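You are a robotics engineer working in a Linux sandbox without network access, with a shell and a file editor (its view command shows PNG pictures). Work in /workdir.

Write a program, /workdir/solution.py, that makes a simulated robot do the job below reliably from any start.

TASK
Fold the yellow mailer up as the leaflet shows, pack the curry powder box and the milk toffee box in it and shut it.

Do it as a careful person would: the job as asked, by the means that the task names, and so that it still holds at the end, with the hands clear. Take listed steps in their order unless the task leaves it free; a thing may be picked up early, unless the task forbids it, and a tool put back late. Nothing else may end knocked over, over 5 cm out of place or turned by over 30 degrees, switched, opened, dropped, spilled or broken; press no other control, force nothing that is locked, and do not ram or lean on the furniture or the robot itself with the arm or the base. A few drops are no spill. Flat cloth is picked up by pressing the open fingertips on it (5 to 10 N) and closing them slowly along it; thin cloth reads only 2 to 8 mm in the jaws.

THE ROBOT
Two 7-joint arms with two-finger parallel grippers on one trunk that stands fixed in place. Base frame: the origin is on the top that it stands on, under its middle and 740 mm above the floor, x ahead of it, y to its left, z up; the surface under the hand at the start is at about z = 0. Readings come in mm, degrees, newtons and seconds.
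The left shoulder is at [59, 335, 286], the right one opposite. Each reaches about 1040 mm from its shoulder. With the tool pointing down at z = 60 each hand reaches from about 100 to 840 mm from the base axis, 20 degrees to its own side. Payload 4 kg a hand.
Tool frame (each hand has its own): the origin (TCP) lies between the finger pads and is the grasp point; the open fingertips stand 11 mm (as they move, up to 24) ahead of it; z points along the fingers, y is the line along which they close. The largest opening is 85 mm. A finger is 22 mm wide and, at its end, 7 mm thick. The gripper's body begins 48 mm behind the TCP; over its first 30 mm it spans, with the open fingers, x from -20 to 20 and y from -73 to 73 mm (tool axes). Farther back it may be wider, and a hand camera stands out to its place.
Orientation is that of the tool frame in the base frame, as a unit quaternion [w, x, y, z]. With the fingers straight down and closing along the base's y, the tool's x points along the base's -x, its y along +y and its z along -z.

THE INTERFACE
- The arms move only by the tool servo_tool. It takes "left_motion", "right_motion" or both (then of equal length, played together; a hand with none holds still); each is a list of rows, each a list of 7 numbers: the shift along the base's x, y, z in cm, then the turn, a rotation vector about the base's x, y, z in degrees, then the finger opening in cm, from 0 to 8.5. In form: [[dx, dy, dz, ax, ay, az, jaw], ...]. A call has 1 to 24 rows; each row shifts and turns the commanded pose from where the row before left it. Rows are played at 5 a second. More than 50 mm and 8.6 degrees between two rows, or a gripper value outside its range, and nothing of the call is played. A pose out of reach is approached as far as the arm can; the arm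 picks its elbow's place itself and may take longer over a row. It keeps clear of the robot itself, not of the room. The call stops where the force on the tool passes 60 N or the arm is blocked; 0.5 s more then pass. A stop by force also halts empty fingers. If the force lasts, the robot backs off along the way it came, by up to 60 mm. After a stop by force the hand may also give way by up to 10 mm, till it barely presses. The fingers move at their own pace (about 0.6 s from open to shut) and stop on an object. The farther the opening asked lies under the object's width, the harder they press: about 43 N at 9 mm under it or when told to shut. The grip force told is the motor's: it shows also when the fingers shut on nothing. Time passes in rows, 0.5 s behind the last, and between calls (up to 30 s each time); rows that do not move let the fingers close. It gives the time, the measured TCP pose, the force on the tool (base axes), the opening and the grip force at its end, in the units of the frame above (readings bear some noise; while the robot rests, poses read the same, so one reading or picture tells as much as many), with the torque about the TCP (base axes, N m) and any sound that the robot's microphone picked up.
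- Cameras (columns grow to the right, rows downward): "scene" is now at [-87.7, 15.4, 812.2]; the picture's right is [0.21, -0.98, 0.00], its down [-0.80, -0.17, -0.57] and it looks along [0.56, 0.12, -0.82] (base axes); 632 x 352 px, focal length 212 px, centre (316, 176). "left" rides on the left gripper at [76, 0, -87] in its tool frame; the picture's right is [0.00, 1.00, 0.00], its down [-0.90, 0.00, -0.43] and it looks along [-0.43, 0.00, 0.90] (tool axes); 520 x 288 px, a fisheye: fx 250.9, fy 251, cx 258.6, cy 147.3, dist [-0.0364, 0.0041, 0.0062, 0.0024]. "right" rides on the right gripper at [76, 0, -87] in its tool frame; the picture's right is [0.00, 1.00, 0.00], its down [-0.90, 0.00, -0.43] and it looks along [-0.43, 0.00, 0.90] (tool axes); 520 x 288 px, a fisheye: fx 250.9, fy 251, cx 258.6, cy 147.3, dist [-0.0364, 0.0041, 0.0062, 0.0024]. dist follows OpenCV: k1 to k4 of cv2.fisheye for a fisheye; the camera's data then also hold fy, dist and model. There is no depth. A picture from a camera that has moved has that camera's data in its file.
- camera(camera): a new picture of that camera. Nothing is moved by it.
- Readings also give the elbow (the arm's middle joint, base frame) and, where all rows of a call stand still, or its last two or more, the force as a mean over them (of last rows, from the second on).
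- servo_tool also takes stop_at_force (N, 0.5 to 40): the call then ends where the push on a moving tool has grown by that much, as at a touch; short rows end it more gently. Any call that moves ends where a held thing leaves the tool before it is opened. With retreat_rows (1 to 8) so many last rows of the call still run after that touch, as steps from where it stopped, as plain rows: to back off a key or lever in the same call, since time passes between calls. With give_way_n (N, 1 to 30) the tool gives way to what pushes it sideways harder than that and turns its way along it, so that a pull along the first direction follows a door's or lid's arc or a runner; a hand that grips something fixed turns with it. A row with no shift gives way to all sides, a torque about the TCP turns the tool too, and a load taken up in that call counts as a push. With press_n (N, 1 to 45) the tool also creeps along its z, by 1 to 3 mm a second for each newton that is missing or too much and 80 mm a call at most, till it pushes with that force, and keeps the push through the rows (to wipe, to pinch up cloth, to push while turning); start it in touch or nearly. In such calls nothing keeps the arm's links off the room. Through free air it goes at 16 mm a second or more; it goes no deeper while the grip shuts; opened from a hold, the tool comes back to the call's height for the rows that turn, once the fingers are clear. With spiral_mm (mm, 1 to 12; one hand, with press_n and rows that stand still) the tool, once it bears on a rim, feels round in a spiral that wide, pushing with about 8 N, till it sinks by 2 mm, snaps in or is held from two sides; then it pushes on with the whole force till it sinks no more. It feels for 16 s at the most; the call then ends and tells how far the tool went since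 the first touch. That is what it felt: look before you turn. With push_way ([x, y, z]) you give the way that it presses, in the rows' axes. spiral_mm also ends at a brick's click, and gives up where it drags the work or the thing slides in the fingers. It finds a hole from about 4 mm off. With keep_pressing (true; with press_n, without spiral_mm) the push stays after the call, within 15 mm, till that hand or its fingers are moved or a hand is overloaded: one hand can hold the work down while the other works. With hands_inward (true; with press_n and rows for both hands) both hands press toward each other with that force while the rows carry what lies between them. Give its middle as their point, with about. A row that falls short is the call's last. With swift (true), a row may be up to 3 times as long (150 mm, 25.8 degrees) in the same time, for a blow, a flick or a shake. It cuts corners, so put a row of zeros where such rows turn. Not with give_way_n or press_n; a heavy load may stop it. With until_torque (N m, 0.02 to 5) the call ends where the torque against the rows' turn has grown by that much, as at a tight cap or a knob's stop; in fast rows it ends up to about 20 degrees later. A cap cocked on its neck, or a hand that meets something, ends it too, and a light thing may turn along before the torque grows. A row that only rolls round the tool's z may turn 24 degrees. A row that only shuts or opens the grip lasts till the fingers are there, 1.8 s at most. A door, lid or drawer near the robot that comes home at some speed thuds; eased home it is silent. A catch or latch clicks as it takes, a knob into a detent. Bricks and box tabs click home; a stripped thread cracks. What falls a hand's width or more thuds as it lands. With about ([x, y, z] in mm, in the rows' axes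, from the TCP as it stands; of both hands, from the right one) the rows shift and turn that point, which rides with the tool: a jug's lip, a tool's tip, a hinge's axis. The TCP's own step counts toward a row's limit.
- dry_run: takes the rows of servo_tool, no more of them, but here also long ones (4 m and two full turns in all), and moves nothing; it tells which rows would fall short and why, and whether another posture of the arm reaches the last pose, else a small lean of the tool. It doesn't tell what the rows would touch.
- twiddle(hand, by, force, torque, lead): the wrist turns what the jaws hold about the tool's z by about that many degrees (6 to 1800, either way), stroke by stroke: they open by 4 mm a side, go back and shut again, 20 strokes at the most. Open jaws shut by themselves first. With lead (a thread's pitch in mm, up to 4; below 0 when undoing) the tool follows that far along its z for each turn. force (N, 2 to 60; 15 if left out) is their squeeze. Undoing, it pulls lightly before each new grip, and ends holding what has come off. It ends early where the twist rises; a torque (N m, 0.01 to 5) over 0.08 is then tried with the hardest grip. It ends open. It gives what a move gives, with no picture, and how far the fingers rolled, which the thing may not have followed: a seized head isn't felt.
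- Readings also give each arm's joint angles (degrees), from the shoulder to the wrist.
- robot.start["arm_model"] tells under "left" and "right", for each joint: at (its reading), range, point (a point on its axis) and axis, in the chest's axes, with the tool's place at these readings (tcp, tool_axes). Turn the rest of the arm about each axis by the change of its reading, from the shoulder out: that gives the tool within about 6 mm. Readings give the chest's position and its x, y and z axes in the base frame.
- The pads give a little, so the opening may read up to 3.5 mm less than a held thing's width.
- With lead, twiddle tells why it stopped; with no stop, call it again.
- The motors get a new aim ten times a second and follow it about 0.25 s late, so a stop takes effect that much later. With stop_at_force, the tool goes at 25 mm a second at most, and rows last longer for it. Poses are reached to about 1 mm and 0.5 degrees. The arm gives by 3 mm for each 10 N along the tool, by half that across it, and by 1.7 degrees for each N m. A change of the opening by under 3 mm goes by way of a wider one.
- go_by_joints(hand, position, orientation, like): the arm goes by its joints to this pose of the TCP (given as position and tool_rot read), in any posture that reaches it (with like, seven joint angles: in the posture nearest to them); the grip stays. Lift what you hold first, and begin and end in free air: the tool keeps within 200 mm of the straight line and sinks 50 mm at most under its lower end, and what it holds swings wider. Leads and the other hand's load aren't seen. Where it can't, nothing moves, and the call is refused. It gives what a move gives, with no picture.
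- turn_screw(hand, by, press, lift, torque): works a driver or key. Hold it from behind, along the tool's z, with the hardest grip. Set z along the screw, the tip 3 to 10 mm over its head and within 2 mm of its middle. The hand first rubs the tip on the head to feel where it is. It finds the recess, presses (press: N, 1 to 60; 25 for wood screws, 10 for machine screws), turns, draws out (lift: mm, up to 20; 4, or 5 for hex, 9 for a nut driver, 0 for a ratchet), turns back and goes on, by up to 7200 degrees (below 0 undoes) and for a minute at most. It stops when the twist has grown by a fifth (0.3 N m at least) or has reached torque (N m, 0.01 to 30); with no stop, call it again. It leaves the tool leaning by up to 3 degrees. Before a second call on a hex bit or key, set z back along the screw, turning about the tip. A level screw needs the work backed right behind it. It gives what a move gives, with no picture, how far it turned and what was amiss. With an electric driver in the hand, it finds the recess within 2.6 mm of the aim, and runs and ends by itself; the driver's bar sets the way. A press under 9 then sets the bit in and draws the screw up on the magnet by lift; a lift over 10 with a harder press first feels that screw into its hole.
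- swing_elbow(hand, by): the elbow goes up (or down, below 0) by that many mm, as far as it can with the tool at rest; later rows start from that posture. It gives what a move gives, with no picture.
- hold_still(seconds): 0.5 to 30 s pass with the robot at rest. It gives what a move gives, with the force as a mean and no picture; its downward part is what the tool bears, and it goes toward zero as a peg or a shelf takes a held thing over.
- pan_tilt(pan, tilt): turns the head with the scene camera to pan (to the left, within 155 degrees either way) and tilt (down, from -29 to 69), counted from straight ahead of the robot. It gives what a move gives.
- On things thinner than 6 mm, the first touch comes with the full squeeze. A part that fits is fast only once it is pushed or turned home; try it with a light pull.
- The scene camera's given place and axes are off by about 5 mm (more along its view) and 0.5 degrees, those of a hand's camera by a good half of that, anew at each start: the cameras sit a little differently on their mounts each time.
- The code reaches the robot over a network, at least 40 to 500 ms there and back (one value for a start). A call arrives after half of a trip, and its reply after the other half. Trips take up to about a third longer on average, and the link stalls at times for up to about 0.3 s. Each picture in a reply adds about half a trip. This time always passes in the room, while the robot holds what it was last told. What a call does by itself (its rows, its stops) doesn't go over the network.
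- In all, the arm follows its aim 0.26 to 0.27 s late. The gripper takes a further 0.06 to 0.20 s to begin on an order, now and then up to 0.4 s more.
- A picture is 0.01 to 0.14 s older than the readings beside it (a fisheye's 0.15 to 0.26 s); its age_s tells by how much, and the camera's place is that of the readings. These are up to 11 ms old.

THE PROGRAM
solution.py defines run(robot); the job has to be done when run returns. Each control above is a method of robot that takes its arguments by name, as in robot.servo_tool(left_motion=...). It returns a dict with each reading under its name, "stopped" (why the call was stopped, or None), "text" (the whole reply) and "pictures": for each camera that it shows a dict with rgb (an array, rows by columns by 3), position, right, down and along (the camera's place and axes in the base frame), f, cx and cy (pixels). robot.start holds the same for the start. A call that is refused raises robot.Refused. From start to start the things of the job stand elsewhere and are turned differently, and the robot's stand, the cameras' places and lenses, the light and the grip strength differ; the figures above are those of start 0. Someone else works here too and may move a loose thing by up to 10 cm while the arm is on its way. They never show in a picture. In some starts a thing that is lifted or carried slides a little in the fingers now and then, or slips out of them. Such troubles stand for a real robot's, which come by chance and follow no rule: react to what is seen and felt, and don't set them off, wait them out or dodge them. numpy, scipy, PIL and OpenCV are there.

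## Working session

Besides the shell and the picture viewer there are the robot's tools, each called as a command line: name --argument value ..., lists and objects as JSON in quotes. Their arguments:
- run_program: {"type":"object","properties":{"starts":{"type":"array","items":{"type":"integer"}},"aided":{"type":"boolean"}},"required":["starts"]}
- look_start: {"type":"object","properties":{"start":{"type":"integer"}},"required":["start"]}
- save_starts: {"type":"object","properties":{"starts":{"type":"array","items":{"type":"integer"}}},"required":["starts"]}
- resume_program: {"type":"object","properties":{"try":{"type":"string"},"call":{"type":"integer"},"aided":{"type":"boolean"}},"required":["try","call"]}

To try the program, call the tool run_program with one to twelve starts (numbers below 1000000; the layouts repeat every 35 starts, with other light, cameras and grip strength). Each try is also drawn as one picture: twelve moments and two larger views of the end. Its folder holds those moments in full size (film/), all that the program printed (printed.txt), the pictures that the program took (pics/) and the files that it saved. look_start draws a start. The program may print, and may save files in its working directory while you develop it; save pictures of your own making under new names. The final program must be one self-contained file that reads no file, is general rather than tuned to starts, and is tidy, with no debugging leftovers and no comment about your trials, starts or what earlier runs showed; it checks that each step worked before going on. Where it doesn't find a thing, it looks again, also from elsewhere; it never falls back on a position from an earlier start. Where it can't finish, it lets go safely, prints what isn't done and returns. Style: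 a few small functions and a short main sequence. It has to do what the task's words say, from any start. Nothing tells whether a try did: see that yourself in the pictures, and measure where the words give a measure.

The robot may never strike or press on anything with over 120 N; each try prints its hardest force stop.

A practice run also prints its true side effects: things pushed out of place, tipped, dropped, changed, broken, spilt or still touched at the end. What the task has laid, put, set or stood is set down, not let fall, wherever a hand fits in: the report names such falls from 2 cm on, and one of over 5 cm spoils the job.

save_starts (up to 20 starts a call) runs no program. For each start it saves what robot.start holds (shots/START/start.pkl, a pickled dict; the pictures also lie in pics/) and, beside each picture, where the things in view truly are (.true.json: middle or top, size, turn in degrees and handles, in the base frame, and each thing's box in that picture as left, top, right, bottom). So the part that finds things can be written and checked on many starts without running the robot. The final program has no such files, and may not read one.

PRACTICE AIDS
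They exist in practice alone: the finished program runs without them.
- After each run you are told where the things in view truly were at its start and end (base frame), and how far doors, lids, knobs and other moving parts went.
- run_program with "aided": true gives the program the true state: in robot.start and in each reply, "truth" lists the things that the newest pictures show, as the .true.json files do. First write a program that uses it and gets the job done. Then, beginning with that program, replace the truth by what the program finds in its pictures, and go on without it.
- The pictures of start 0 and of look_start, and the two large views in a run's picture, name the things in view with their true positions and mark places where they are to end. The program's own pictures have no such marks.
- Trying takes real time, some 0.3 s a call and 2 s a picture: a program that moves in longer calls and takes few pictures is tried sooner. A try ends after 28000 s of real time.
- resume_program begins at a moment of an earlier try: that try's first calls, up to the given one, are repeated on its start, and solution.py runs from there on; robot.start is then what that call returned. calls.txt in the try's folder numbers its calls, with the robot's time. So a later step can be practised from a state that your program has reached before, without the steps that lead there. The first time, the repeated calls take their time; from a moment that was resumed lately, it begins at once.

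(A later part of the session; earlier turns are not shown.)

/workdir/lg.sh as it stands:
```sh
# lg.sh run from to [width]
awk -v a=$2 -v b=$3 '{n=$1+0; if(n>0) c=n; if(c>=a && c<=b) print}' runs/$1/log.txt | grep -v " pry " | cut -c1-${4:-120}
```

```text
truly, at the start (base frame, mm): yellow mailer middle [183.0, 21.0, 2.0], turned 95.0 degrees; curry powder box middle [-1.0, -167.0, 9.0], turned 172.0 degrees; yellow mailer inside top [179.0, 20.0, 3.0], turned 95.0 degrees; milk toffee box middle [161.0, 282.0, 9.0], turned -178.0 degrees; yellow mailer left front ear middle [274.0, -79.0, 2.0], turned to -0.0 degrees (shut 90.0, open 0.0); yellow mailer front wall middle [265.0, 28.0, 2.0], turned to 0.0 degrees (shut 90.0, open 0.0); yellow mailer left outer wall middle [194.0, -98.0, 2.0], turned to -0.0 degrees (shut 90.0, open 0.0); yellow mailer left wall top middle [198.0, -132.0, 2.0], turned to -0.0 degrees (shut 90.0, open 0.0); yellow mailer right front ear middle [253.0, 135.0, 2.0], turned to -0.0 degrees (shut 90.0, open 0.0); yellow mailer left inner wall middle [201.0, -164.0, 2.0], turned to -0.0 degrees (shut 90.0, open 0.0); yellow mailer right outer wall middle [172.0, 139.0, 2.0], turned to -0.0 degrees (shut 90.0, open 0.0); yellow mailer left back ear middle [113.0, -94.0, 2.0], turned to 0.0 degrees (shut 90.0, open 0.0); yellow mailer right inner wall middle [166.0, 206.0, 2.0], turned to -0.0 degrees (shut 90.0, open 0.0); yellow mailer back wall middle [101.0, 13.0, 2.0], turned to -0.0 degrees (shut 90.0, open 0.0); yellow mailer right wall top middle [169.0, 173.0, 2.0], turned to -0.0 degrees (shut 90.0, open 0.0)
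truly, at the end (base frame, mm): yellow mailer middle [296.0, 230.0, 2.0], turned 171.0 degrees; curry powder box middle [261.0, 119.0, 9.0], turned -132.0 degrees; milk toffee box middle [169.0, 390.0, 9.0], turned -178.0 degrees; brass die middle [110.0, 710.0, 11.0], turned 90.0 degrees; ring cradle middle [230.0, 660.0, 7.0], turned 94.0 degrees; dough roll middle [-5.0, 700.0, 32.0], turned 90.0 degrees; dough saucer middle [-5.0, 700.0, 3.0], turned 90.0 degrees; press stand middle [70.0, 900.0, 103.0], turned 90.0 degrees
truly, parts that move: yellow mailer left front ear turns from 90 (shut) to 0 (open) degrees: -0 at the start, -78.9 to 167.6 on the way, 89.4 at the end; yellow mailer front wall turns from 90 (shut) to 0 (open) degrees: 0 at the start, 0 to 161.9 on the way, 90.1 at the end; yellow mailer left outer wall turns from 90 (shut) to 0 (open) degrees: -0 at the start, -0.1 to 90.5 on the way, 89.5 at the end; yellow mailer left wall top turns from 90 (shut) to 0 (open) degrees: -0 at the start, -0.9 to 91.8 on the way, 89.6 at the end; yellow mailer right front ear turns from 90 (shut) to 0 (open) degrees: -0 at the start, -78.9 to 159.1 on the way, 89.4 at the end; yellow mailer left inner wall turns from 90 (shut) to 0 (open) degrees: -0 at the start, -0 to 138.2 on the way, 89.7 at the end; yellow mailer right outer wall turns from 90 (shut) to 0 (open) degrees: -0 at the start, -0.3 to 90.5 on the way, 89.5 at the end; yellow mailer left back ear turns from 90 (shut) to 0 (open) degrees: 0 at the start, -32.4 to 171.9 on the way, 89.4 at the end

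start 1: the program ran to its end; ended at 2493 s after 1138 calls; force stops 0; side effects: none; picture: runs/082_start1/film.png
truly, at the start (base frame, mm): yellow mailer middle [209.0, 39.0, 2.0], turned 96.0 degrees; curry powder box middle [188.0, -357.0, 9.0], turned 165.0 degrees; yellow mailer inside top [205.0, 38.0, 3.0], turned 96.0 degrees; milk toffee box middle [214.0, 454.0, 9.0], turned 40.0 degrees; yellow mailer left front ear middle [300.0, -59.0, 2.0], turned to -0.0 degrees (shut 90.0, open 0.0); yellow mailer right front ear middle [277.0, 155.0, 2.0], turned to -0.0 degrees (shut 90.0, open 0.0); yellow mailer front wall middle [290.0, 48.0, 2.0], turned to 0.0 degrees (shut 90.0, open 0.0); yellow mailer left outer wall middle [221.0, -79.0, 2.0], turned to -0.0 degrees (shut 90.0, open 0.0); yellow mailer left wall top middle [225.0, -113.0, 2.0], turned to -0.0 degrees (shut 90.0, open 0.0); yellow mailer left inner wall middle [229.0, -146.0, 2.0], turned to -0.0 degrees (shut 90.0, open 0.0); yellow mailer right inner wall middle [188.0, 224.0, 2.0], turned to -0.0 degrees (shut 90.0, open 0.0); yellow mailer right wall top middle [192.0, 191.0, 2.0], turned to -0.0 degrees (shut 90.0, open 0.0); yellow mailer right outer wall middle [196.0, 157.0, 2.0], turned to -0.0 degrees (shut 90.0, open 0.0); yellow mailer left back ear middle [140.0, -77.0, 2.0], turned to 0.0 degrees (shut 90.0, open 0.0); yellow mailer back wall middle [127.0, 30.0, 2.0], turned to -0.0 degrees (shut 90.0, open 0.0)
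truly, at the end (base frame, mm): brass die middle [110.0, 710.0, 11.0], turned 90.0 degrees; ring cradle middle [230.0, 660.0, 7.0], turned 94.0 degrees; dough roll middle [-5.0, 700.0, 32.0], turned 90.0 degrees; dough saucer middle [-5.0, 700.0, 3.0], turned 90.0 degrees; press stand middle [70.0, 900.0, 103.0], turned 90.0 degrees
truly, parts that move: yellow mailer left front ear turns from 90 (shut) to 0 (open) degrees: -0 at the start, -78.9 to 167.4 on the way, 89.4 at the end; yellow mailer right front ear turns from 90 (shut) to 0 (open) degrees: -0 at the start, -78.9 to 168.1 on the way, 89.4 at the end; yellow mailer front wall turns from 90 (shut) to 0 (open) degrees: 0 at the start, 0 to 162 on the way, 89.4 at the end; yellow mailer left outer wall turns from 90 (shut) to 0 (open) degrees: -0 at the start, -0.3 to 90.5 on the way, 89.5 at the end; yellow mailer left wall top turns from 90 (shut) to 0 (open) degrees: -0 at the start, -0 to 92.9 on the way, 88.4 at the end; yellow mailer left inner wall turns from 90 (shut) to 0 (open) degrees: -0 at the start, -0 to 137.7 on the way, 90.9 at the end; yellow mailer right inner wall turns from 90 (shut) to 0 (open) degrees: -0 at the start, -0 to 137.4 on the way, 90.3 at the end; yellow mailer right wall top turns from 90 (shut) to 0 (open) degrees: -0 at the start, -0 to 93.9 on the way, 89 at the end

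start 4: the program ran to its end; ended at 1522 s after 607 calls; force stops 0; side effects: none; picture: runs/082_start4/film.png
truly, at the start (base frame, mm): yellow mailer middle [536.0, 469.0, 2.0], turned -149.0 degrees; curry powder box middle [910.0, 434.0, 9.0], turned 114.0 degrees; yellow mailer inside top [538.0, 466.0, 3.0], turned -149.0 degrees; milk toffee box middle [228.0, 349.0, 9.0], turned 129.0 degrees; leaflet middle [530.0, 46.0, 133.0], turned 180.0 degrees; yellow mailer front wall middle [493.0, 539.0, 2.0], turned to 0.0 degrees (shut 90.0, open 0.0); yellow mailer right front ear middle [402.0, 482.0, 2.0], turned to -0.0 degrees (shut 90.0, open 0.0); yellow mailer left front ear middle [586.0, 594.0, 2.0], turned to -0.0 degrees (shut 90.0, open 0.0); leaflet middle [530.0, -162.0, 133.0], turned 0.0 degrees; yellow mailer right outer wall middle [434.0, 407.0, 2.0], turned to -0.0 degrees (shut 90.0, open 0.0); yellow mailer right wall top middle [405.0, 390.0, 2.0], turned to -0.0 degrees (shut 90.0, open 0.0); yellow mailer left outer wall middle [637.0, 531.0, 2.0], turned to -0.0 degrees (shut 90.0, open 0.0); yellow mailer right inner wall middle [377.0, 373.0, 2.0], turned to -0.0 degrees (shut 90.0, open 0.0); yellow mailer left wall top middle [666.0, 549.0, 2.0], turned to -0.0 degrees (shut 90.0, open 0.0); yellow mailer back wall middle [578.0, 399.0, 2.0], turned to -0.0 degrees (shut 90.0, open 0.0); yellow mailer left inner wall middle [694.0, 566.0, 2.0], turned to -0.0 degrees (shut 90.0, open 0.0)
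truly, at the end (base frame, mm): yellow mailer middle [182.0, 382.0, 50.0], turned -101.0 degrees; curry powder box middle [910.0, 434.0, 9.0], turned 114.0 degrees; milk toffee box middle [202.0, 58.0, 9.0], turned 129.0 degrees; yellow mailer left inner wall middle [275.0, 522.0, 73.0], turned to 18.7 degrees (shut 90.0, open 0.0); yellow mailer left front ear middle [217.0, 464.0, 89.0], turned to 82.9 degrees (shut 90.0, open 0.0); yellow mailer left wall top middle [246.0, 511.0, 64.0], turned to 3.7 degrees (shut 90.0, open 0.0); yellow mailer left outer wall middle [221.0, 489.0, 57.0], turned to 38.1 degrees (shut 90.0, open 0.0); wide pierced sleeve middle [195.0, -455.0, 38.0], turned 0.0 degrees; yellow mailer front wall middle [193.0, 379.0, 110.0], turned to 87.7 degrees (shut 90.0, open 0.0); yellow mailer left back ear middle [244.0, 455.0, 24.0], turned to 92.0 degrees (shut 90.0, open 0.0); yellow mailer left lid wing middle [325.0, 455.0, 13.0], turned to -4.8 degrees (shut 90.0, open 0.0)
truly, parts that move: yellow mailer front wall turns from 90 (shut) to 0 (open) degrees: 0 at the start, 0 to 161.2 on the way, 87.7 at the end; yellow mailer right front ear turns from 90 (shut) to 0 (open) degrees: -0 at the start, -78.3 to 172 on the way, 88.5 at the end; yellow mailer left front ear turns from 90 (shut) to 0 (open) degrees: -0 at the start, -78.3 to 162 on the way, 82.9 at the end; yellow mailer right outer wall turns from 90 (shut) to 0 (open) degrees: -0 at the start, -0 to 0.8 on the way, 0.6 at the end; yellow mailer right wall top turns from 90 (shut) to 0 (open) degrees: -0 at the start, -0.4 to -0 on the way, -0.2 at the end; yellow mailer left outer wall turns from 90 (shut) to 0 (open) degrees: -0 at the start, -0.2 to 75.7 on the way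, 38.1 at the end; yellow mailer right inner wall turns from 90 (shut) to 0 (open) degrees: -0 at the start, -0.1 to 0.4 on the way, -0.1 at the end; yellow mailer left wall top turns from 90 (shut) to 0 (open) degrees: -0 at the start, -0 to 15.5 on the way, 3.7 at the end

start 7: the program ran to its end; ended at 1492 s after 619 calls; force stops 0; side effects: none; picture: runs/082_start7/film.png
truly, at the start (base frame, mm): yellow mailer middle [468.0, 426.0, 2.0], turned -179.0 degrees; curry powder box middle [834.0, 400.0, 9.0], turned -84.0 degrees; yellow mailer inside top [469.0, 422.0, 3.0], turned -179.0 degrees; milk toffee box middle [274.0, 319.0, 9.0], turned -6.0 degrees; leaflet middle [530.0, 46.0, 133.0], turned 180.0 degrees; yellow mailer front wall middle [468.0, 507.0, 2.0], turned to 0.0 degrees (shut 90.0, open 0.0); yellow mailer right front ear middle [360.0, 505.0, 2.0], turned to -0.0 degrees (shut 90.0, open 0.0); leaflet middle [530.0, -162.0, 133.0], turned 0.0 degrees; yellow mailer left front ear middle [575.0, 507.0, 2.0], turned to -0.0 degrees (shut 90.0, open 0.0); yellow mailer tuck flap middle [471.0, 187.0, 2.0], turned to -0.0 degrees (shut 90.0, open 0.0); yellow mailer right outer wall middle [349.0, 425.0, 2.0], turned to -0.0 degrees (shut 90.0, open 0.0); yellow mailer right wall top middle [316.0, 424.0, 2.0], turned to -0.0 degrees (shut 90.0, open 0.0); yellow mailer right lid wing middle [371.0, 262.0, 2.0], turned to 0.0 degrees (shut 90.0, open 0.0); yellow mailer right inner wall middle [283.0, 424.0, 2.0], turned to -0.0 degrees (shut 90.0, open 0.0); yellow mailer left outer wall middle [587.0, 427.0, 2.0], turned to -0.0 degrees (shut 90.0, open 0.0); yellow mailer lid middle [470.0, 263.0, 2.0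], turned to -0.0 degrees (shut 90.0, open 0.0)
truly, at the end (base frame, mm): yellow mailer middle [318.0, 376.0, 50.0], turned -142.0 degrees; curry powder box middle [834.0, 400.0, 9.0], turned -84.0 degrees; milk toffee box middle [228.0, 0.0, 9.0], turned -7.0 degrees; wide pierced sleeve middle [195.0, -455.0, 38.0], turned 0.0 degrees; yellow mailer front wall middle [324.0, 368.0, 109.0], turned to 88.8 degrees (shut 90.0, open 0.0); yellow mailer left front ear middle [402.0, 420.0, 90.0], turned to 67.2 degrees (shut 90.0, open 0.0)
truly, parts that move: yellow mailer front wall turns from 90 (shut) to 0 (open) degrees: 0 at the start, 0 to 161.1 on the way, 88.8 at the end; yellow mailer right front ear turns from 90 (shut) to 0 (open) degrees: -0 at the start, -78.2 to 158.8 on the way, 80.4 at the end; yellow mailer left front ear turns from 90 (shut) to 0 (open) degrees: -0 at the start, -78.2 to 129.1 on the way, 67.2 at the end; yellow mailer tuck flap turns from 90 (shut) to 0 (open) degrees: -0 at the start, -12.8 to 14.5 on the way, 1.1 at the end; yellow mailer right outer wall turns from 90 (shut) to 0 (open) degrees: -0 at the start, -0 to 0.5 on the way, 0.1 at the end; yellow mailer right wall top turns from 90 (shut) to 0 (open) degrees: -0 at the start, -0.1 to -0 on the way, -0.1 at the end; yellow mailer right lid wing turns from 90 (shut) to 0 (open) degrees: 0 at the start, 0 to 0.4 on the way, 0.4 at the end; yellow mailer right inner wall turns from 90 (shut) to 0 (open) degrees: -0 at the start, -0.1 to -0 on the way, -0.1 at the end

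start 10: the program ran to its end; ended at 1964 s after 930 calls; force stops 0; side effects: none; picture: runs/082_start10/film.png
truly, at the start (base frame, mm): yellow mailer middle [502.0, 420.0, 2.0], turned -175.0 degrees; curry powder box middle [901.0, 486.0, 9.0], turned 138.0 degrees; yellow mailer inside top [502.0, 417.0, 3.0], turned -175.0 degrees; milk toffee box middle [261.0, 271.0, 9.0], turned 94.0 degrees; leaflet middle [530.0, 46.0, 133.0], turned 180.0 degrees; yellow mailer tuck flap middle [522.0, 182.0, 2.0], turned to -0.0 degrees (shut 90.0, open 0.0); yellow mailer right lid wing middle [416.0, 250.0, 2.0], turned to 0.0 degrees (shut 90.0, open 0.0); yellow mailer lid middle [515.0, 259.0, 2.0], turned to -0.0 degrees (shut 90.0, open 0.0); leaflet middle [530.0, -162.0, 133.0], turned 0.0 degrees; yellow mailer right front ear middle [388.0, 492.0, 2.0], turned to -0.0 degrees (shut 90.0, open 0.0); yellow mailer front wall middle [495.0, 502.0, 2.0], turned to 0.0 degrees (shut 90.0, open 0.0); yellow mailer left lid wing middle [614.0, 267.0, 2.0], turned to 0.0 degrees (shut 90.0, open 0.0); yellow mailer right back ear middle [401.0, 331.0, 2.0], turned to 0.0 degrees (shut 90.0, open 0.0); yellow mailer back wall middle [509.0, 339.0, 2.0], turned to -0.0 degrees (shut 90.0, open 0.0); yellow mailer left front ear middle [602.0, 510.0, 2.0], turned to -0.0 degrees (shut 90.0, open 0.0); yellow mailer right outer wall middle [383.0, 411.0, 2.0], turned to -0.0 degrees (shut 90.0, open 0.0)
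truly, at the end (base frame, mm): yellow mailer middle [439.0, 335.0, 2.0], turned 126.0 degrees; curry powder box middle [416.0, 362.0, 12.0], turned -144.0 degrees; yellow mailer inside top [436.0, 333.0, 3.0], turned 126.0 degrees; milk toffee box middle [202.0, 0.0, 9.0], turned 94.0 degrees; yellow mailer tuck flap middle [389.0, 299.0, 189.0], turned to 0.6 degrees (shut 90.0, open 0.0); yellow mailer lid middle [392.0, 301.0, 112.0], turned to 1.7 degrees (shut 90.0, open 0.0); yellow mailer right lid wing middle [333.0, 381.0, 112.0], turned to -1.3 degrees (shut 90.0, open 0.0); yellow mailer right wall top middle [389.0, 404.0, 62.0], turned to 91.1 degrees (shut 90.0, open 0.0); yellow mailer front wall middle [481.0, 366.0, 32.0], turned to 90.1 degrees (shut 90.0, open 0.0); yellow mailer right inner wall middle [392.0, 401.0, 33.0], turned to 88.3 degrees (shut 90.0, open 0.0); yellow mailer left lid wing middle [448.0, 219.0, 112.0], turned to -6.1 degrees (shut 90.0, open 0.0); yellow mailer right outer wall middle [388.0, 407.0, 32.0], turned to 89.5 degrees (shut 90.0, open 0.0); yellow mailer left wall top middle [489.0, 266.0, 63.0], turned to 89.3 degrees (shut 90.0, open 0.0); yellow mailer back wall middle [396.0, 304.0, 32.0], turned to 85.6 degrees (shut 90.0, open 0.0); yellow mailer left inner wall middle [487.0, 269.0, 33.0], turned to 90.0 degrees (shut 90.0, open 0.0); yellow mailer left outer wall middle [491.0, 264.0, 32.0], turned to 89.5 degrees (shut 90.0, open 0.0)
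truly, parts that move: yellow mailer tuck flap turns from 90 (shut) to 0 (open) degrees: -0 at the start, -12.6 to 11.5 on the way, 0.6 at the end; yellow mailer right lid wing turns from 90 (shut) to 0 (open) degrees: 0 at the start, -5.3 to 0.6 on the way, -1.3 at the end; yellow mailer lid turns from 90 (shut) to 0 (open) degrees: -0 at the start, -0 to 37.1 on the way, 1.7 at the end; yellow mailer right front ear turns from 90 (shut) to 0 (open) degrees: -0 at the start, -77.8 to 167.5 on the way, 89.4 at the end; yellow mailer front wall turns from 90 (shut) to 0 (open) degrees: 0 at the start, 0 to 161 on the way, 90.1 at the end; yellow mailer left lid wing turns from 90 (shut) to 0 (open) degrees: 0 at the start, -6.6 to 0 on the way, -6.1 at the end; yellow mailer right back ear turns from 90 (shut) to 0 (open) degrees: 0 at the start, -28.5 to 169.9 on the way, 89.4 at the end; yellow mailer back wall turns from 90 (shut) to 0 (open) degrees: -0 at the start, -0 to 148.7 on the way, 85.6 at the end

start 15: the program ran to its end; ended at 467 s after 181 calls; force stops 0; side effects: pittu leaflet was pushed out of place; press leaflet was pushed out of place; picture: runs/082_start15/film.png
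truly, at the start (base frame, mm): yellow mailer middle [92.0, -134.0, 2.0], turned -90.0 degrees; curry powder box middle [230.0, 150.0, 9.0], turned -115.0 degrees; yellow mailer inside top [96.0, -134.0, 3.0], turned -90.0 degrees; milk toffee box middle [201.0, -301.0, 9.0], turned -126.0 degrees; leaflet middle [454.0, -70.0, 133.0], turned -90.0 degrees; yellow mailer tuck flap middle [332.0, -135.0, 2.0], turned to -0.0 degrees (shut 90.0, open 0.0); yellow mailer left lid wing middle [255.0, -35.0, 2.0], turned to 0.0 degrees (shut 90.0, open 0.0); yellow mailer lid middle [255.0, -134.0, 2.0], turned to -0.0 degrees (shut 90.0, open 0.0); yellow mailer left back ear middle [173.0, -27.0, 2.0], turned to 0.0 degrees (shut 90.0, open 0.0); yellow mailer back wall middle [175.0, -134.0, 2.0], turned to -0.0 degrees (shut 90.0, open 0.0); yellow mailer right lid wing middle [255.0, -234.0, 2.0], turned to 0.0 degrees (shut 90.0, open 0.0); leaflet middle [661.0, -70.0, 133.0], turned 90.0 degrees; dough roll middle [255.0, -750.0, 32.0], turned -90.0 degrees; yellow mailer right back ear middle [173.0, -242.0, 2.0], turned to 0.0 degrees (shut 90.0, open 0.0); yellow mailer left outer wall middle [93.0, -15.0, 2.0], turned to -0.0 degrees (shut 90.0, open 0.0); yellow mailer left wall top middle [93.0, 19.0, 2.0], turned to -0.0 degrees (shut 90.0, open 0.0)
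truly, at the end (base frame, mm): yellow mailer middle [44.0, -139.0, 2.0], turned -102.0 degrees; curry powder box middle [501.0, 242.0, 9.0], turned -115.0 degrees; yellow mailer inside top [48.0, -140.0, 3.0], turned -102.0 degrees; milk toffee box middle [109.0, -699.0, 43.0], turned -78.0 degrees; yellow mailer back wall middle [124.0, -156.0, 2.0], turned to -0.0 degrees (shut 90.0, open 0.0); yellow mailer left back ear middle [145.0, -51.0, 2.0], turned to 0.0 degrees (shut 90.0, open 0.0); yellow mailer left outer wall middle [69.0, -23.0, 2.0], turned to 0.0 degrees (shut 90.0, open 0.0); yellow mailer front wall middle [-36.0, -122.0, 2.0], turned to 0.0 degrees (shut 90.0, open 0.0); yellow mailer lid middle [203.0, -173.0, 2.0], turned to 0.0 degrees (shut 90.0, open 0.0); yellow mailer right back ear middle [100.0, -261.0, 2.0], turned to 0.0 degrees (shut 90.0, open 0.0); yellow mailer right outer wall middle [19.0, -256.0, 2.0], turned to -0.0 degrees (shut 90.0, open 0.0); yellow mailer left wall top middle [76.0, 10.0, 2.0], turned to 0.0 degrees (shut 90.0, open 0.0); yellow mailer left lid wing middle [224.0, -76.0, 2.0], turned to 0.0 degrees (shut 90.0, open 0.0); yellow mailer left front ear middle [-12.0, -17.0, 2.0], turned to 0.0 degrees (shut 90.0, open 0.0); yellow mailer right lid wing middle [182.0, -270.0, 2.0], turned to 0.0 degrees (shut 90.0, open 0.0); yellow mailer right front ear middle [-57.0, -228.0, 2.0], turned to 0.0 degrees (shut 90.0, open 0.0)
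truly, parts that move: yellow mailer tuck flap turns from 90 (shut) to 0 (open) degrees: -0 at the start, -0 to -0 on the way, 0 at the end; yellow mailer left lid wing turns from 90 (shut) to 0 (open) degrees: 0 at the start, 0 to 0 on the way, 0 at the end; yellow mailer lid turns from 90 (shut) to 0 (open) degrees: -0 at the start, -0 to -0 on the way, 0 at the end; yellow mailer left back ear turns from 90 (shut) to 0 (open) degrees: 0 at the start, 0 to 0 on the way, 0 at the end; yellow mailer back wall turns from 90 (shut) to 0 (open) degrees: -0 at the start, -0 to -0 on the way, -0 at the end; yellow mailer right lid wing turns from 90 (shut) to 0 (open) degrees: 0 at the start, 0 to 0 on the way, 0 at the end; yellow mailer right back ear turns from 90 (shut) to 0 (open) degrees: 0 at the start, 0 to 0 on the way, 0 at the end; yellow mailer left outer wall turns from 90 (shut) to 0 (open) degrees: -0 at the start, -0 to -0 on the way, 0 at the end

start 13: the program ran to its end; ended at 1343 s after 555 calls; force stops 1, the hardest at 70 N; side effects: parcel right front ear is still touched; parcel back is still touched; picture: runs/082_start13/film.png
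truly, at the start (base frame, mm): yellow mailer middle [208.0, 60.0, 2.0], turned 88.0 degrees; curry powder box middle [192.0, -253.0, 9.0], turned 26.0 degrees; yellow mailer inside top [204.0, 60.0, 3.0], turned 88.0 degrees; milk toffee box middle [4.0, 233.0, 9.0], turned -176.0 degrees; yellow mailer left front ear middle [284.0, -51.0, 2.0], turned to -0.0 degrees (shut 90.0, open 0.0); yellow mailer front wall middle [289.0, 57.0, 2.0], turned to 0.0 degrees (shut 90.0, open 0.0); yellow mailer left outer wall middle [203.0, -59.0, 2.0], turned to -0.0 degrees (shut 90.0, open 0.0); yellow mailer left wall top middle [202.0, -93.0, 2.0], turned to -0.0 degrees (shut 90.0, open 0.0); yellow mailer left inner wall middle [201.0, -126.0, 2.0], turned to -0.0 degrees (shut 90.0, open 0.0); yellow mailer right front ear middle [292.0, 164.0, 2.0], turned to -0.0 degrees (shut 90.0, open 0.0); yellow mailer left back ear middle [123.0, -45.0, 2.0], turned to 0.0 degrees (shut 90.0, open 0.0); yellow mailer right inner wall middle [214.0, 245.0, 2.0], turned to -0.0 degrees (shut 90.0, open 0.0); yellow mailer right outer wall middle [212.0, 179.0, 2.0], turned to -0.0 degrees (shut 90.0, open 0.0); yellow mailer right wall top middle [213.0, 212.0, 2.0], turned to -0.0 degrees (shut 90.0, open 0.0); yellow mailer back wall middle [126.0, 63.0, 2.0], turned to -0.0 degrees (shut 90.0, open 0.0)
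truly, at the end (base frame, mm): yellow mailer middle [117.0, 322.0, 2.0], turned 155.0 degrees; curry powder box middle [199.0, 209.0, 11.0], turned 15.0 degrees; yellow mailer inside top [116.0, 318.0, 3.0], turned 155.0 degrees; milk toffee box middle [-185.0, 451.0, 9.0], turned 174.0 degrees; steel barrel middle [110.0, 600.0, 35.0], turned 90.0 degrees; brass die middle [110.0, 710.0, 11.0], turned 90.0 degrees; ring cradle middle [230.0, 660.0, 7.0], turned 94.0 degrees; dough roll middle [-5.0, 700.0, 32.0], turned 90.0 degrees; dough saucer middle [-5.0, 700.0, 3.0], turned 90.0 degrees; press stand middle [70.0, 900.0, 103.0], turned 90.0 degrees; yellow mailer right front ear middle [81.0, 401.0, 33.0], turned to 142.3 degrees (shut 90.0, open 0.0); yellow mailer front wall middle [146.0, 383.0, 27.0], turned to 56.9 degrees (shut 90.0, open 0.0)
truly, parts that move: yellow mailer left front ear turns from 90 (shut) to 0 (open) degrees: -0 at the start, -1.2 to 152.9 on the way, 76.7 at the end; yellow mailer front wall turns from 90 (shut) to 0 (open) degrees: 0 at the start, 0 to 131.9 on the way, 56.9 at the end; yellow mailer left outer wall turns from 90 (shut) to 0 (open) degrees: -0 at the start, -0.3 to 0.2 on the way, -0 at the end; yellow mailer left wall top turns from 90 (shut) to 0 (open) degrees: -0 at the start, -0.1 to 2.6 on the way, 0.4 at the end; yellow mailer left inner wall turns from 90 (shut) to 0 (open) degrees: -0 at the start, -0.1 to -0 on the way, -0 at the end; yellow mailer right front ear turns from 90 (shut) to 0 (open) degrees: -0 at the start, -1.2 to 151.8 on the way, 142.3 at the end; yellow mailer left back ear turns from 90 (shut) to 0 (open) degrees: 0 at the start, -33.2 to 170.3 on the way, 86.5 at the end; yellow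 mailer right inner wall turns from 90 (shut) to 0 (open) degrees: -0 at the start, -0.1 to -0 on the way, -0.1 at the end

start 18: the program ran to its end; ended at 1885 s after 838 calls; force stops 1, the hardest at 64 N; side effects: none; picture: runs/082_start18/film.png
truly, at the start (base frame, mm): yellow mailer middle [178.0, 22.0, 2.0], turned 64.0 degrees; curry powder box middle [-2.0, -220.0, 9.0], turned -34.0 degrees; yellow mailer inside top [174.0, 23.0, 3.0], turned 64.0 degrees; milk toffee box middle [243.0, 423.0, 9.0], turned -20.0 degrees; yellow mailer front wall middle [251.0, -14.0, 2.0], turned to 0.0 degrees (shut 90.0, open 0.0); yellow mailer right front ear middle [297.0, 84.0, 2.0], turned to -0.0 degrees (shut 90.0, open 0.0); yellow mailer left front ear middle [204.0, -110.0, 2.0], turned to -0.0 degrees (shut 90.0, open 0.0); yellow mailer right outer wall middle [229.0, 129.0, 2.0], turned to -0.0 degrees (shut 90.0, open 0.0); yellow mailer right wall top middle [244.0, 159.0, 2.0], turned to -0.0 degrees (shut 90.0, open 0.0); yellow mailer left outer wall middle [126.0, -86.0, 2.0], turned to -0.0 degrees (shut 90.0, open 0.0); yellow mailer right inner wall middle [258.0, 189.0, 2.0], turned to -0.0 degrees (shut 90.0, open 0.0); yellow mailer left wall top middle [111.0, -116.0, 2.0], turned to -0.0 degrees (shut 90.0, open 0.0); yellow mailer back wall middle [104.0, 57.0, 2.0], turned to -0.0 degrees (shut 90.0, open 0.0); yellow mailer right back ear middle [152.0, 153.0, 2.0], turned to 0.0 degrees (shut 90.0, open 0.0); yellow mailer left inner wall middle [97.0, -146.0, 2.0], turned to -0.0 degrees (shut 90.0, open 0.0)
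truly, at the end (base frame, mm): yellow mailer middle [213.0, 33.0, 2.0], turned 50.0 degrees; curry powder box middle [-2.0, -220.0, 9.0], turned -34.0 degrees; yellow mailer inside top [210.0, 35.0, 3.0], turned 50.0 degrees; milk toffee box middle [260.0, 509.0, 9.0], turned -20.0 degrees; yellow mailer tuck flap middle [167.0, 71.0, 189.0], turned to 0.6 degrees (shut 90.0, open 0.0); yellow mailer lid middle [169.0, 69.0, 112.0], turned to 1.0 degrees (shut 90.0, open 0.0); yellow mailer right lid wing middle [232.0, 146.0, 112.0], turned to -1.3 degrees (shut 90.0, open 0.0); yellow mailer right wall top middle [267.0, 98.0, 63.0], turned to 90.7 degrees (shut 90.0, open 0.0); yellow mailer front wall middle [253.0, 0.0, 32.0], turned to 90.1 degrees (shut 90.0, open 0.0); yellow mailer left lid wing middle [106.0, -8.0, 112.0], turned to 0.1 degrees (shut 90.0, open 0.0); yellow mailer right inner wall middle [265.0, 95.0, 33.0], turned to 88.7 degrees (shut 90.0, open 0.0); yellow mailer right outer wall middle [269.0, 101.0, 32.0], turned to 89.5 degrees (shut 90.0, open 0.0); yellow mailer left wall top middle [159.0, -33.0, 62.0], turned to 92.6 degrees (shut 90.0, open 0.0); yellow mailer back wall middle [172.0, 66.0, 32.0], turned to 86.7 degrees (shut 90.0, open 0.0); yellow mailer left inner wall middle [161.0, -30.0, 33.0], turned to 86.8 degrees (shut 90.0, open 0.0); yellow mailer left outer wall middle [157.0, -36.0, 32.0], turned to 89.5 degrees (shut 90.0, open 0.0)
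truly, parts that move: yellow mailer front wall turns from 90 (shut) to 0 (open) degrees: 0 at the start, 0 to 161.7 on the way, 90.1 at the end; yellow mailer right front ear turns from 90 (shut) to 0 (open) degrees: -0 at the start, -78.8 to 164.9 on the way, 89.4 at the end; yellow mailer left front ear turns from 90 (shut) to 0 (open) degrees: -0 at the start, -78.8 to 163.4 on the way, 89.4 at the end; yellow mailer right outer wall turns from 90 (shut) to 0 (open) degrees: -0 at the start, -0.2 to 90.5 on the way, 89.5 at the end; yellow mailer right wall top turns from 90 (shut) to 0 (open) degrees: -0 at the start, -0.9 to 92.6 on the way, 90.7 at the end; yellow mailer left outer wall turns from 90 (shut) to 0 (open) degrees: -0 at the start, -0 to 90.5 on the way, 89.5 at the end; yellow mailer right inner wall turns from 90 (shut) to 0 (open) degrees: -0 at the start, -0 to 135.8 on the way, 88.7 at the end; yellow mailer left wall top turns from 90 (shut) to 0 (open) degrees: -0 at the start, -0 to 93.2 on the way, 92.6 at the end

start 5: the program ran to its end; ended at 2189 s after 989 calls; force stops 0; side effects: none; picture: runs/082_start5/film.png
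truly, at the start (base frame, mm): yellow mailer middle [491.0, 438.0, 2.0], turned -176.0 degrees; curry powder box middle [904.0, 441.0, 9.0], turned -110.0 degrees; yellow mailer inside top [492.0, 434.0, 3.0], turned -176.0 degrees; milk toffee box middle [230.0, 393.0, 9.0], turned 71.0 degrees; leaflet middle [530.0, 46.0, 133.0], turned 180.0 degrees; yellow mailer front wall middle [486.0, 519.0, 2.0], turned to 0.0 degrees (shut 90.0, open 0.0); yellow mailer right front ear middle [379.0, 511.0, 2.0], turned to -0.0 degrees (shut 90.0, open 0.0); yellow mailer left front ear middle [593.0, 525.0, 2.0], turned to -0.0 degrees (shut 90.0, open 0.0); yellow mailer right outer wall middle [373.0, 430.0, 2.0], turned to -0.0 degrees (shut 90.0, open 0.0); yellow mailer left outer wall middle [610.0, 445.0, 2.0], turned to -0.0 degrees (shut 90.0, open 0.0); yellow mailer back wall middle [497.0, 356.0, 2.0], turned to -0.0 degrees (shut 90.0, open 0.0); yellow mailer right wall top middle [339.0, 428.0, 2.0], turned to -0.0 degrees (shut 90.0, open 0.0); yellow mailer left wall top middle [644.0, 447.0, 2.0], turned to -0.0 degrees (shut 90.0, open 0.0); yellow mailer right back ear middle [389.0, 350.0, 2.0], turned to 0.0 degrees (shut 90.0, open 0.0); yellow mailer left back ear middle [604.0, 364.0, 2.0], turned to 0.0 degrees (shut 90.0, open 0.0); yellow mailer right inner wall middle [306.0, 426.0, 2.0], turned to -0.0 degrees (shut 90.0, open 0.0)
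truly, at the end (base frame, mm): yellow mailer middle [456.0, 324.0, 2.0], turned 122.0 degrees; curry powder box middle [432.0, 354.0, 12.0], turned -148.0 degrees; yellow mailer inside top [452.0, 321.0, 3.0], turned 122.0 degrees; milk toffee box middle [198.0, -3.0, 9.0], turned 72.0 degrees; yellow mailer tuck flap middle [405.0, 293.0, 189.0], turned to -0.2 degrees (shut 90.0, open 0.0); yellow mailer lid middle [407.0, 294.0, 112.0], turned to 2.1 degrees (shut 90.0, open 0.0); yellow mailer right lid wing middle [355.0, 378.0, 112.0], turned to -1.3 degrees (shut 90.0, open 0.0); yellow mailer right wall top middle [411.0, 396.0, 63.0], turned to 90.8 degrees (shut 90.0, open 0.0); yellow mailer front wall middle [500.0, 351.0, 32.0], turned to 89.6 degrees (shut 90.0, open 0.0); yellow mailer right inner wall middle [413.0, 393.0, 33.0], turned to 88.5 degrees (shut 90.0, open 0.0); yellow mailer left lid wing middle [456.0, 208.0, 112.0], turned to -8.9 degrees (shut 90.0, open 0.0); yellow mailer right outer wall middle [409.0, 399.0, 32.0], turned to 89.5 degrees (shut 90.0, open 0.0); yellow mailer left wall top middle [500.0, 251.0, 63.0], turned to 84.3 degrees (shut 90.0, open 0.0); yellow mailer back wall middle [410.0, 295.0, 32.0], turned to 86.3 degrees (shut 90.0, open 0.0); yellow mailer left inner wall middle [498.0, 254.0, 34.0], turned to 95.0 degrees (shut 90.0, open 0.0); yellow mailer left outer wall middle [502.0, 248.0, 32.0], turned to 89.5 degrees (shut 90.0, open 0.0)
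truly, parts that move: yellow mailer front wall turns from 90 (shut) to 0 (open) degrees: 0 at the start, 0 to 161.1 on the way, 89.6 at the end; yellow mailer right front ear turns from 90 (shut) to 0 (open) degrees: -0 at the start, -78.1 to 162.9 on the way, 89.4 at the end; yellow mailer left front ear turns from 90 (shut) to 0 (open) degrees: -0 at the start, -78.1 to 151.2 on the way, 89.4 at the end; yellow mailer right outer wall turns from 90 (shut) to 0 (open) degrees: -0 at the start, -0.7 to 90.5 on the way, 89.5 at the end; yellow mailer left outer wall turns from 90 (shut) to 0 (open) degrees: -0 at the start, -0.2 to 90.5 on the way, 89.5 at the end; yellow mailer back wall turns from 90 (shut) to 0 (open) degrees: -0 at the start, -0 to 149.8 on the way, 86.3 at the end; yellow mailer right wall top turns from 90 (shut) to 0 (open) degrees: -0 at the start, -0 to 92.3 on the way, 90.8 at the end; yellow mailer left wall top turns from 90 (shut) to 0 (open) degrees: -0 at the start, -0 to 86.5 on the way, 84.3 at the end
```

```bash
cd /workdir; for s in 25 1 12 0 10 5 24 18; do echo "=== $s"; grep -E "^[a-zA-Z]|>>" runs/082_start$s/log.txt | grep -v "click" | cut -c1-140; grep " AT " runs/082_start$s/log.txt | awk '{printf "%s:%s ", $1, substr($3,1,4)}'; echo; done
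```

```text
=== 25
SURVEY [535 473 155] [797 440 91] [226 386 89] [804 441 -89] [228 382 88]
>> left hand out of reach, approached as far as the arm can: row 1 (row 1: the arm can't take that pose from this posture; short by 0.0 mm a
packing: the left hand fell short: there is no free way
bending the tuck flap: the fingers missed the front wall
END cpu 320
80:fold 159:lift 235:fold 278:fold 337:fold 421:fold 516:fold 553:rais 629:lock 697:rais 761:lock 813:pack 862:pack 911:pack 959:bend 1020:bend 1079:bend 1138:bend 1183:bend 1244:shut 
=== 1
SURVEY [209 39 96] [188 -354 166] [215 457 40] [188 -357 165] [214 454 40]
END cpu 284
30:fold 106:lift 220:fold 297:fold 337:fold 379:fold 450:fold 486:rais 571:lock 637:rais 698:lock 767:pack 800:pack 846:bend 906:bend 974:bend 1034:bend 1090:shut 
=== 12
SURVEY [465 427 -174] [834 414 20] [209 218 85] [843 416 21] [213 219 -95]
packing: the left hand fell short: there is no free way
packing: the left hand fell short: there is no free way
packing: the left hand fell short: there is no free way
END cpu 245
29:fold 131:lift 207:fold 250:fold 309:fold 368:fold 446:fold 489:rais 570:lock 640:rais 702:lock 764:pack 793:pack 840:pack 889:pack 
=== 0
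SURVEY [608 419 -186] [786 200 156] [304 302 20] [795 200 -25] [302 297 -159]
>> left hand out of reach, approached as far as the arm can: row 23 (row 23: joint 4 at its end (1 is at the shoulder); short by 23.0 mm and
folding the front wall: the left hand fell short: joint 4 at its end (1 is at the shoulder)
>> stopped in row 2 (right hand): the force on the tool passed its limit at 60 N (the readings are from after the stop); the commanded pose 
folding an ear: the left arm was stopped in row 2 (right hand): the force on the tool passed its limit at 60 N (the readings are from after 
packing: the right hand fell short: there is no free way
packing: the right hand fell short: there is no free way
packing: the right hand fell short: there is no free way
END cpu 341
134:fold 235:lift 311:fold 354:fold 412:fold 472:fold 530:fold 610:fold 653:rais 718:lock 790:rais 854:lock 915:pack 944:pack 1019:pack 1074:pack 
=== 10
SURVEY [503 421 -175] [894 483 138] [259 270 94] [901 486 138] [261 271 94]
packing: the left hand fell short: there is no free way
packing: the left hand fell short: there is no free way
packing: the left hand fell short: there is no free way
END cpu 253
66:fold 144:lift 219:fold 262:fold 322:fold 381:fold 474:fold 516:rais 581:lock 650:rais 711:lock 774:pack 803:pack 851:pack 899:pack 
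=== 5
SURVEY [491 439 -176] [892 436 69] [227 392 71] [904 441 -110] [230 393 71]
packing: the left hand fell short: there is no free way
packing: the left hand fell short: there is no free way
packing: the left hand fell short: there is no free way
END cpu 340
47:fold 146:lift 222:fold 264:fold 304:fold 363:fold 423:fold 516:fold 559:rais 621:lock 707:rais 770:lock 832:pack 861:pack 910:pack 958:pack 
=== 24
SURVEY [184 19 95] [-2 -166 172] [160 278 2] [-1 -167 172] [161 282 -178]
>> left hand out of reach, approached as far as the arm can: row 4 (row 4: the arm would meet the robot's body; short by 4.0 mm and 0.0 degr
packing: the left hand fell short: there is no free way
>> left hand out of reach, approached as far as the arm can: row 3 (row 3: the arm would meet the robot's body; short by 5.0 mm and 0.0 degr
packing: the curry powder box is out of reach
packing: the fingers missed the front wall
Not finished: the mailer was not recognised
END cpu 342
92:fold 188:lift 284:fold 382:fold 436:fold 491:fold 589:fold 628:fold 663:rais 720:lock 794:rais 873:lock 935:pack 1024:pack 
=== 18
SURVEY [176 21 64] [-4 -220 146] [240 422 160] [-2 -220 -34] [243 423 -20]
>> stopped in row 3 (right hand): the force on the tool passed its limit at 64 N (the readings are from after the stop); the commanded pose 
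raising a side: the right arm was stopped in row 3 (right hand): the force on the tool passed its limit at 64 N (the readings are from after
refused go_by_joints it found no way there; nothing moved
refused go_by_joints it found no way there; nothing moved
refused go_by_joints it found no way there; nothing moved
refused go_by_joints it found no way there; nothing moved
refused go_by_joints it found no way there; nothing moved
packing: the left hand fell short: there is no free way
refused go_by_joints it found no way there; nothing moved
refused go_by_joints it found no way there; nothing moved
refused go_by_joints it found no way there; nothing moved
refused go_by_joints it found no way there; nothing moved
refused go_by_joints it found no way there; nothing moved
packing: the left hand fell short: there is no free way
refused go_by_joints it found no way there; nothing moved
refused go_by_joints it found no way there; nothing moved
refused go_by_joints it found no way there; nothing moved
refused go_by_joints it found no way there; nothing moved
refused go_by_joints it found no way there; nothing moved
packing: the left hand fell short: there is no free way
END cpu 235
71:fold 152:lift 242:fold 317:fold 358:fold 418:fold 475:fold 510:rais 571:lock 639:rais 684:rais 745:lock 
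```

```bash
cd /workdir; ./lg.sh 082_start12 764 845 140; echo; ./lg.sh 082_start25 813 945 140 | grep -v LOOK; ./lg.sh 082_start25 1240 1300 150;  ./lg.sh 082_start1 1088 1300 150
```

```text
764 release L[-130 -376 52] f[-1 0 -1] j60.6 |
764 AT pack packing [346 362 -243] left [-15 0 270] t=1683 cpu=1
769 GOOD curry [740 422 22] M [-128 -378] moved 2 e(-1.4,0.6)
771 pick_up L[-129 -378 15] f[-1 -0 0] |
773 pick_up L[-128 -378 17] f[0 0 -2] j53.2 |
778 touch L[35 1 17] f[-0 -0 1] j53.2 |
779 pack_good L[35 7 19] f[-0 1 -0] j53.2 | m[-1 2 -0 1]
781 release L[34 6 105] f[0 -0 0] j60.9 | m[-1 4 -1 0]
786 GOOD curry [318 391 27] M [39 11] moved 6 e(-4.2,2.1)
793 LOOK [342 359 -243] F=90 B=87 fe+=90 be+=90 o+=90 t+=82 i+=97 fe-=90 be-=90 o-=90 t-=82 i-=97 | v2 s0.77 1s e(-0.6,-0.9,-0.7)
793 AT pack packing [342 359 -243] left [15 0 -90] t=1731 cpu=0
797 GOOD milk [169 60 86] M [-189 289] moved 1 e(-0.4,-1.0)
800 pick_up L[-189 287 16] f[1 -0 1] |
802 pick_up L[-189 288 19] f[0 0 -1] j48.1 |
packing: the left hand fell short: there is no free way
803 put_back L[-190 287 91] f[-0 -1 -1] j48.1 |
804 put_back L[-191 288 76] f[1 -0 -1] j48.1 |
805 put_back L[-190 288 62] f[-0 -0 -0] j48.1 |
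806 put_back L[-189 289 34] f[-0 -1 -1] j48.1 |
807 touch L[-190 288 6] f[-0 0 -0] j48.1 |
809 release L[-189 287 53] f[-1 0 -0] j55.3 |
810 let_go L[-189 288 59] f[-1 -0 0] j55.3 |
811 let_go L[-190 289 85] f[-1 1 -0] j55.3 |
822 LOOK [342 359 -243] F=91 B=87 fe+=90 be+=90 o+=90 t+=82 i+=97 fe-=90 be-=90 o-=90 t-=82 i-=97 | v2 s0.81 1s e(-0.5,-0.6,-0.6)
827 pinch_front L[0 -52 29] f[-1 -0 0] j2.9 |
828 slide L[-54 -70 30] f[0 0 -0] j2.9 | m[-56 -18 0 0]
830 slide L[-1 -52 83] f[0 -0 1] j50.4 | m[-3 -1 0 0]
840 LOOK [383 318 -243] F=90 B=87 fe+=90 be+=90 o+=90 t+=82 i+=97 fe-=90 be-=90 o-=90 t-=82 i-=97 | v2 s0.80 1s e(-1.3,-0.8,0.1)
840 AT pack packing [383 318 -243] left [15 0 -90] t=1836 cpu=4
845 GOOD milk [168 60 86] M [-133 308] moved 1 e(0.1,-1.5)

813 AT pack packing [350 298 209] left [-15 0 270] t=1758 cpu=0
818 GOOD curry [738 240 18] M [-310 241] moved 2 e(1.4,-0.5)
820 pick_up L[-310 241 16] f[0 -0 0] |
822 pick_up L[-309 242 19] f[0 0 0] j52.8 |
828 touch L[34 2 17] f[0 0 -0] j52.8 |
829 pack_good L[34 6 19] f[-0 0 -1] j52.8 |
830 grip L[34 6 21] f[-0 -1 -0] j61.0 | m[-1 2 -0 0]
831 release L[33 8 107] f[-1 -0 0] j61.0 |
836 GOOD curry [322 272 119] M [38 9] moved 4 e(2.1,-2.2)
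849 pinch_front L[1 -52 31] f[-0 1 0] j2.8 | t+=88
850 slide L[-91 -8 31] f[1 -0 1] j2.8 | m[-55 30 -45 0]
852 slide L[-1 -53 81] f[-0 -0 -0] j49.9 | m[-2 -1 -0 0]
862 AT pack packing [414 296 164] left [15 0 -90] t=1862 cpu=4
867 GOOD milk [198 -61 89] M [110 402] moved 3 e(0.9,1.5)
871 pick_up L[111 402 17] f[-0 -0 -0] |
873 pick_up L[110 402 19] f[0 1 -0] j48.0 |
packing: the left hand fell short: there is no free way
874 put_back L[110 402 92] f[-0 -0 -2] j48.0 |
875 put_back L[110 402 76] f[0 0 -1] j48.0 |
876 put_back L[110 402 61] f[0 0 -0] j48.0 |
877 put_back L[109 403 34] f[0 0 0] j48.0 |
878 touch L[110 402 7] f[-0 0 1] j48.0 |
880 release L[111 402 54] f[-0 -0 1] j54.7 |
881 let_go L[110 402 59] f[-1 -1 0] j54.7 |
882 let_go L[110 402 83] f[-0 -0 0] j54.7 |
898 pinch_front L[1 -52 30] f[-0 0 -0] j2.7 |
899 slide L[-52 -22 30] f[1 -0 1] j2.7 | m[-53 29 0 0]
901 slide L[-1 -51 85] f[0 -1 0] j50.3 | m[-4 2 0 0]
911 AT pack packing [456 253 164] left [15 0 -90] t=1969 cpu=5
915 GOOD milk [196 -63 89] M [163 375] moved 2 e(-0.0,2.0)
919 pick_up L[163 374 18] f[-0 1 0] |
921 pick_up L[162 375 20] f[-0 0 -2] j48.0 |
926 touch L[-35 1 16] f[1 -0 -0] j48.0 |
927 pack_good L[-35 7 18] f[-0 -1 -0] j48.0 | m[-1 3 1 0]
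929 release L[-34 8 104] f[-1 2 0] j54.8 |
934 GOOD milk [487 235 74] M [-35 9] moved 2 e(2.2,-2.3)
1244 LOOK [532 366 422] F=90 B=83 T=43 fe+=90 be+=90 w+=93 o+=89 t+=82 i+=97 fe-=90 be-=90 w-=89 o-=89 t-=82 i-=97 | v2 s0.82 1s e(0.4,-2.2,0.4)
1244 AT shut lid [532 366 422] 1 left [-30 30 90] [0 50 0] [0 0 0] t=2816 cpu=9
1254 shut_lid R[1 62 14] f[-1 1 0] |
1259 LOOK [532 365 422] F=89 B=83 T=44 fe+=90 be+=90 w+=93 o+=89 t+=82 i+=97 fe-=90 be-=90 w-=89 o-=89 t-=82 i-=97 | v1 s0.81 0s e(0.9,-2.4,0.3)
1264 shut_lid L[-1 -14 95] f[1 -5 3] j45.7 | B=91 T=109 L=57 m[-0 4 -1 0]
1265 shut_lid L[0 -17 68] f[0 -2 5] j61.2 | L=79 T=99 i+=94 m[1 1 0 0]
1266 touch L[0 -18 64] f[-0 -2 1] j60.0 | L=86 T=94
1267 grip L[1 -17 64] f[-0 -3 2] j60.3 | m[1 3 0 0]
1268 shut_lid L[2 -15 93] f[-0 -1 0] j59.6 | m[1 -1 1 0]
1272 touch L[-0 -26 61] f[-1 1 0] | L=92 T=88
1274 press_lid L[-0 -26 91] f[-0 1 -1] |
1275 let_go R[0 64 20] f[-0 -0 0] |
1276 let_go R[1 65 85] f[0 -0 -0] |
1293 LOOK [533 366 423] F=91 B=91 L=91 T=85 fe+=90 be+=90 w+=93 o+=89 t+=82 i+=97 fe-=90 be-=90 w-=89 o-=89 t-=82 i-=97 | v2 s0.80 2s e(0.4,-1.1,0.4)
END cpu 320
1090 LOOK [187 49 -391] F=91 B=83 T=42 fe+=90 be+=90 w+=94 o+=90 t+=82 i+=97 fe-=90 be-=90 w-=93 o-=89 t-=82 i-=97 | v2 s0.86 2s e(-1.1,-1.0,-0.4)
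1090 AT shut lid [187 49 -391] 1 left [40 30 90] [0 52 0] [0 0 0] t=2373 cpu=12
1098 shut_lid R[1 63 14] f[-1 0 -0] |
1104 LOOK [187 49 -391] F=90 B=83 T=43 fe+=90 be+=90 w+=95 o+=89 t+=82 i+=97 fe-=90 be-=90 w-=93 o-=89 t-=82 i-=97 | v1 s0.78 0s e(-0.7,-1.2,-0.2)
1109 shut_lid L[0 -13 105] f[-0 -4 4] j46.6 | B=91 T=103 L=51 m[-1 2 -0 1]
1110 shut_lid L[-1 -18 68] f[-1 -3 5] j60.8 | L=80 T=99
1111 touch L[-1 -18 66] f[-0 -3 1] j58.8 | L=86 T=94
1113 shut_lid L[-1 -15 96] f[1 0 0] j60.7 |
1117 touch L[0 -25 60] f[-1 0 2] | L=92 T=88
1119 press_lid L[-0 -24 92] f[-1 0 -0] |
1120 let_go R[1 64 20] f[-1 -0 -0] |
1121 let_go R[0 65 86] f[-0 0 -1] |
1135 LOOK [187 50 -392] F=89 B=90 L=91 T=84 fe+=90 be+=90 w+=95 o+=89 t+=82 i+=97 fe-=90 be-=90 w-=93 o-=89 t-=82 i-=97 | v2 s0.76 4s e(-0.8,-0.0,0.2)
END cpu 284
```

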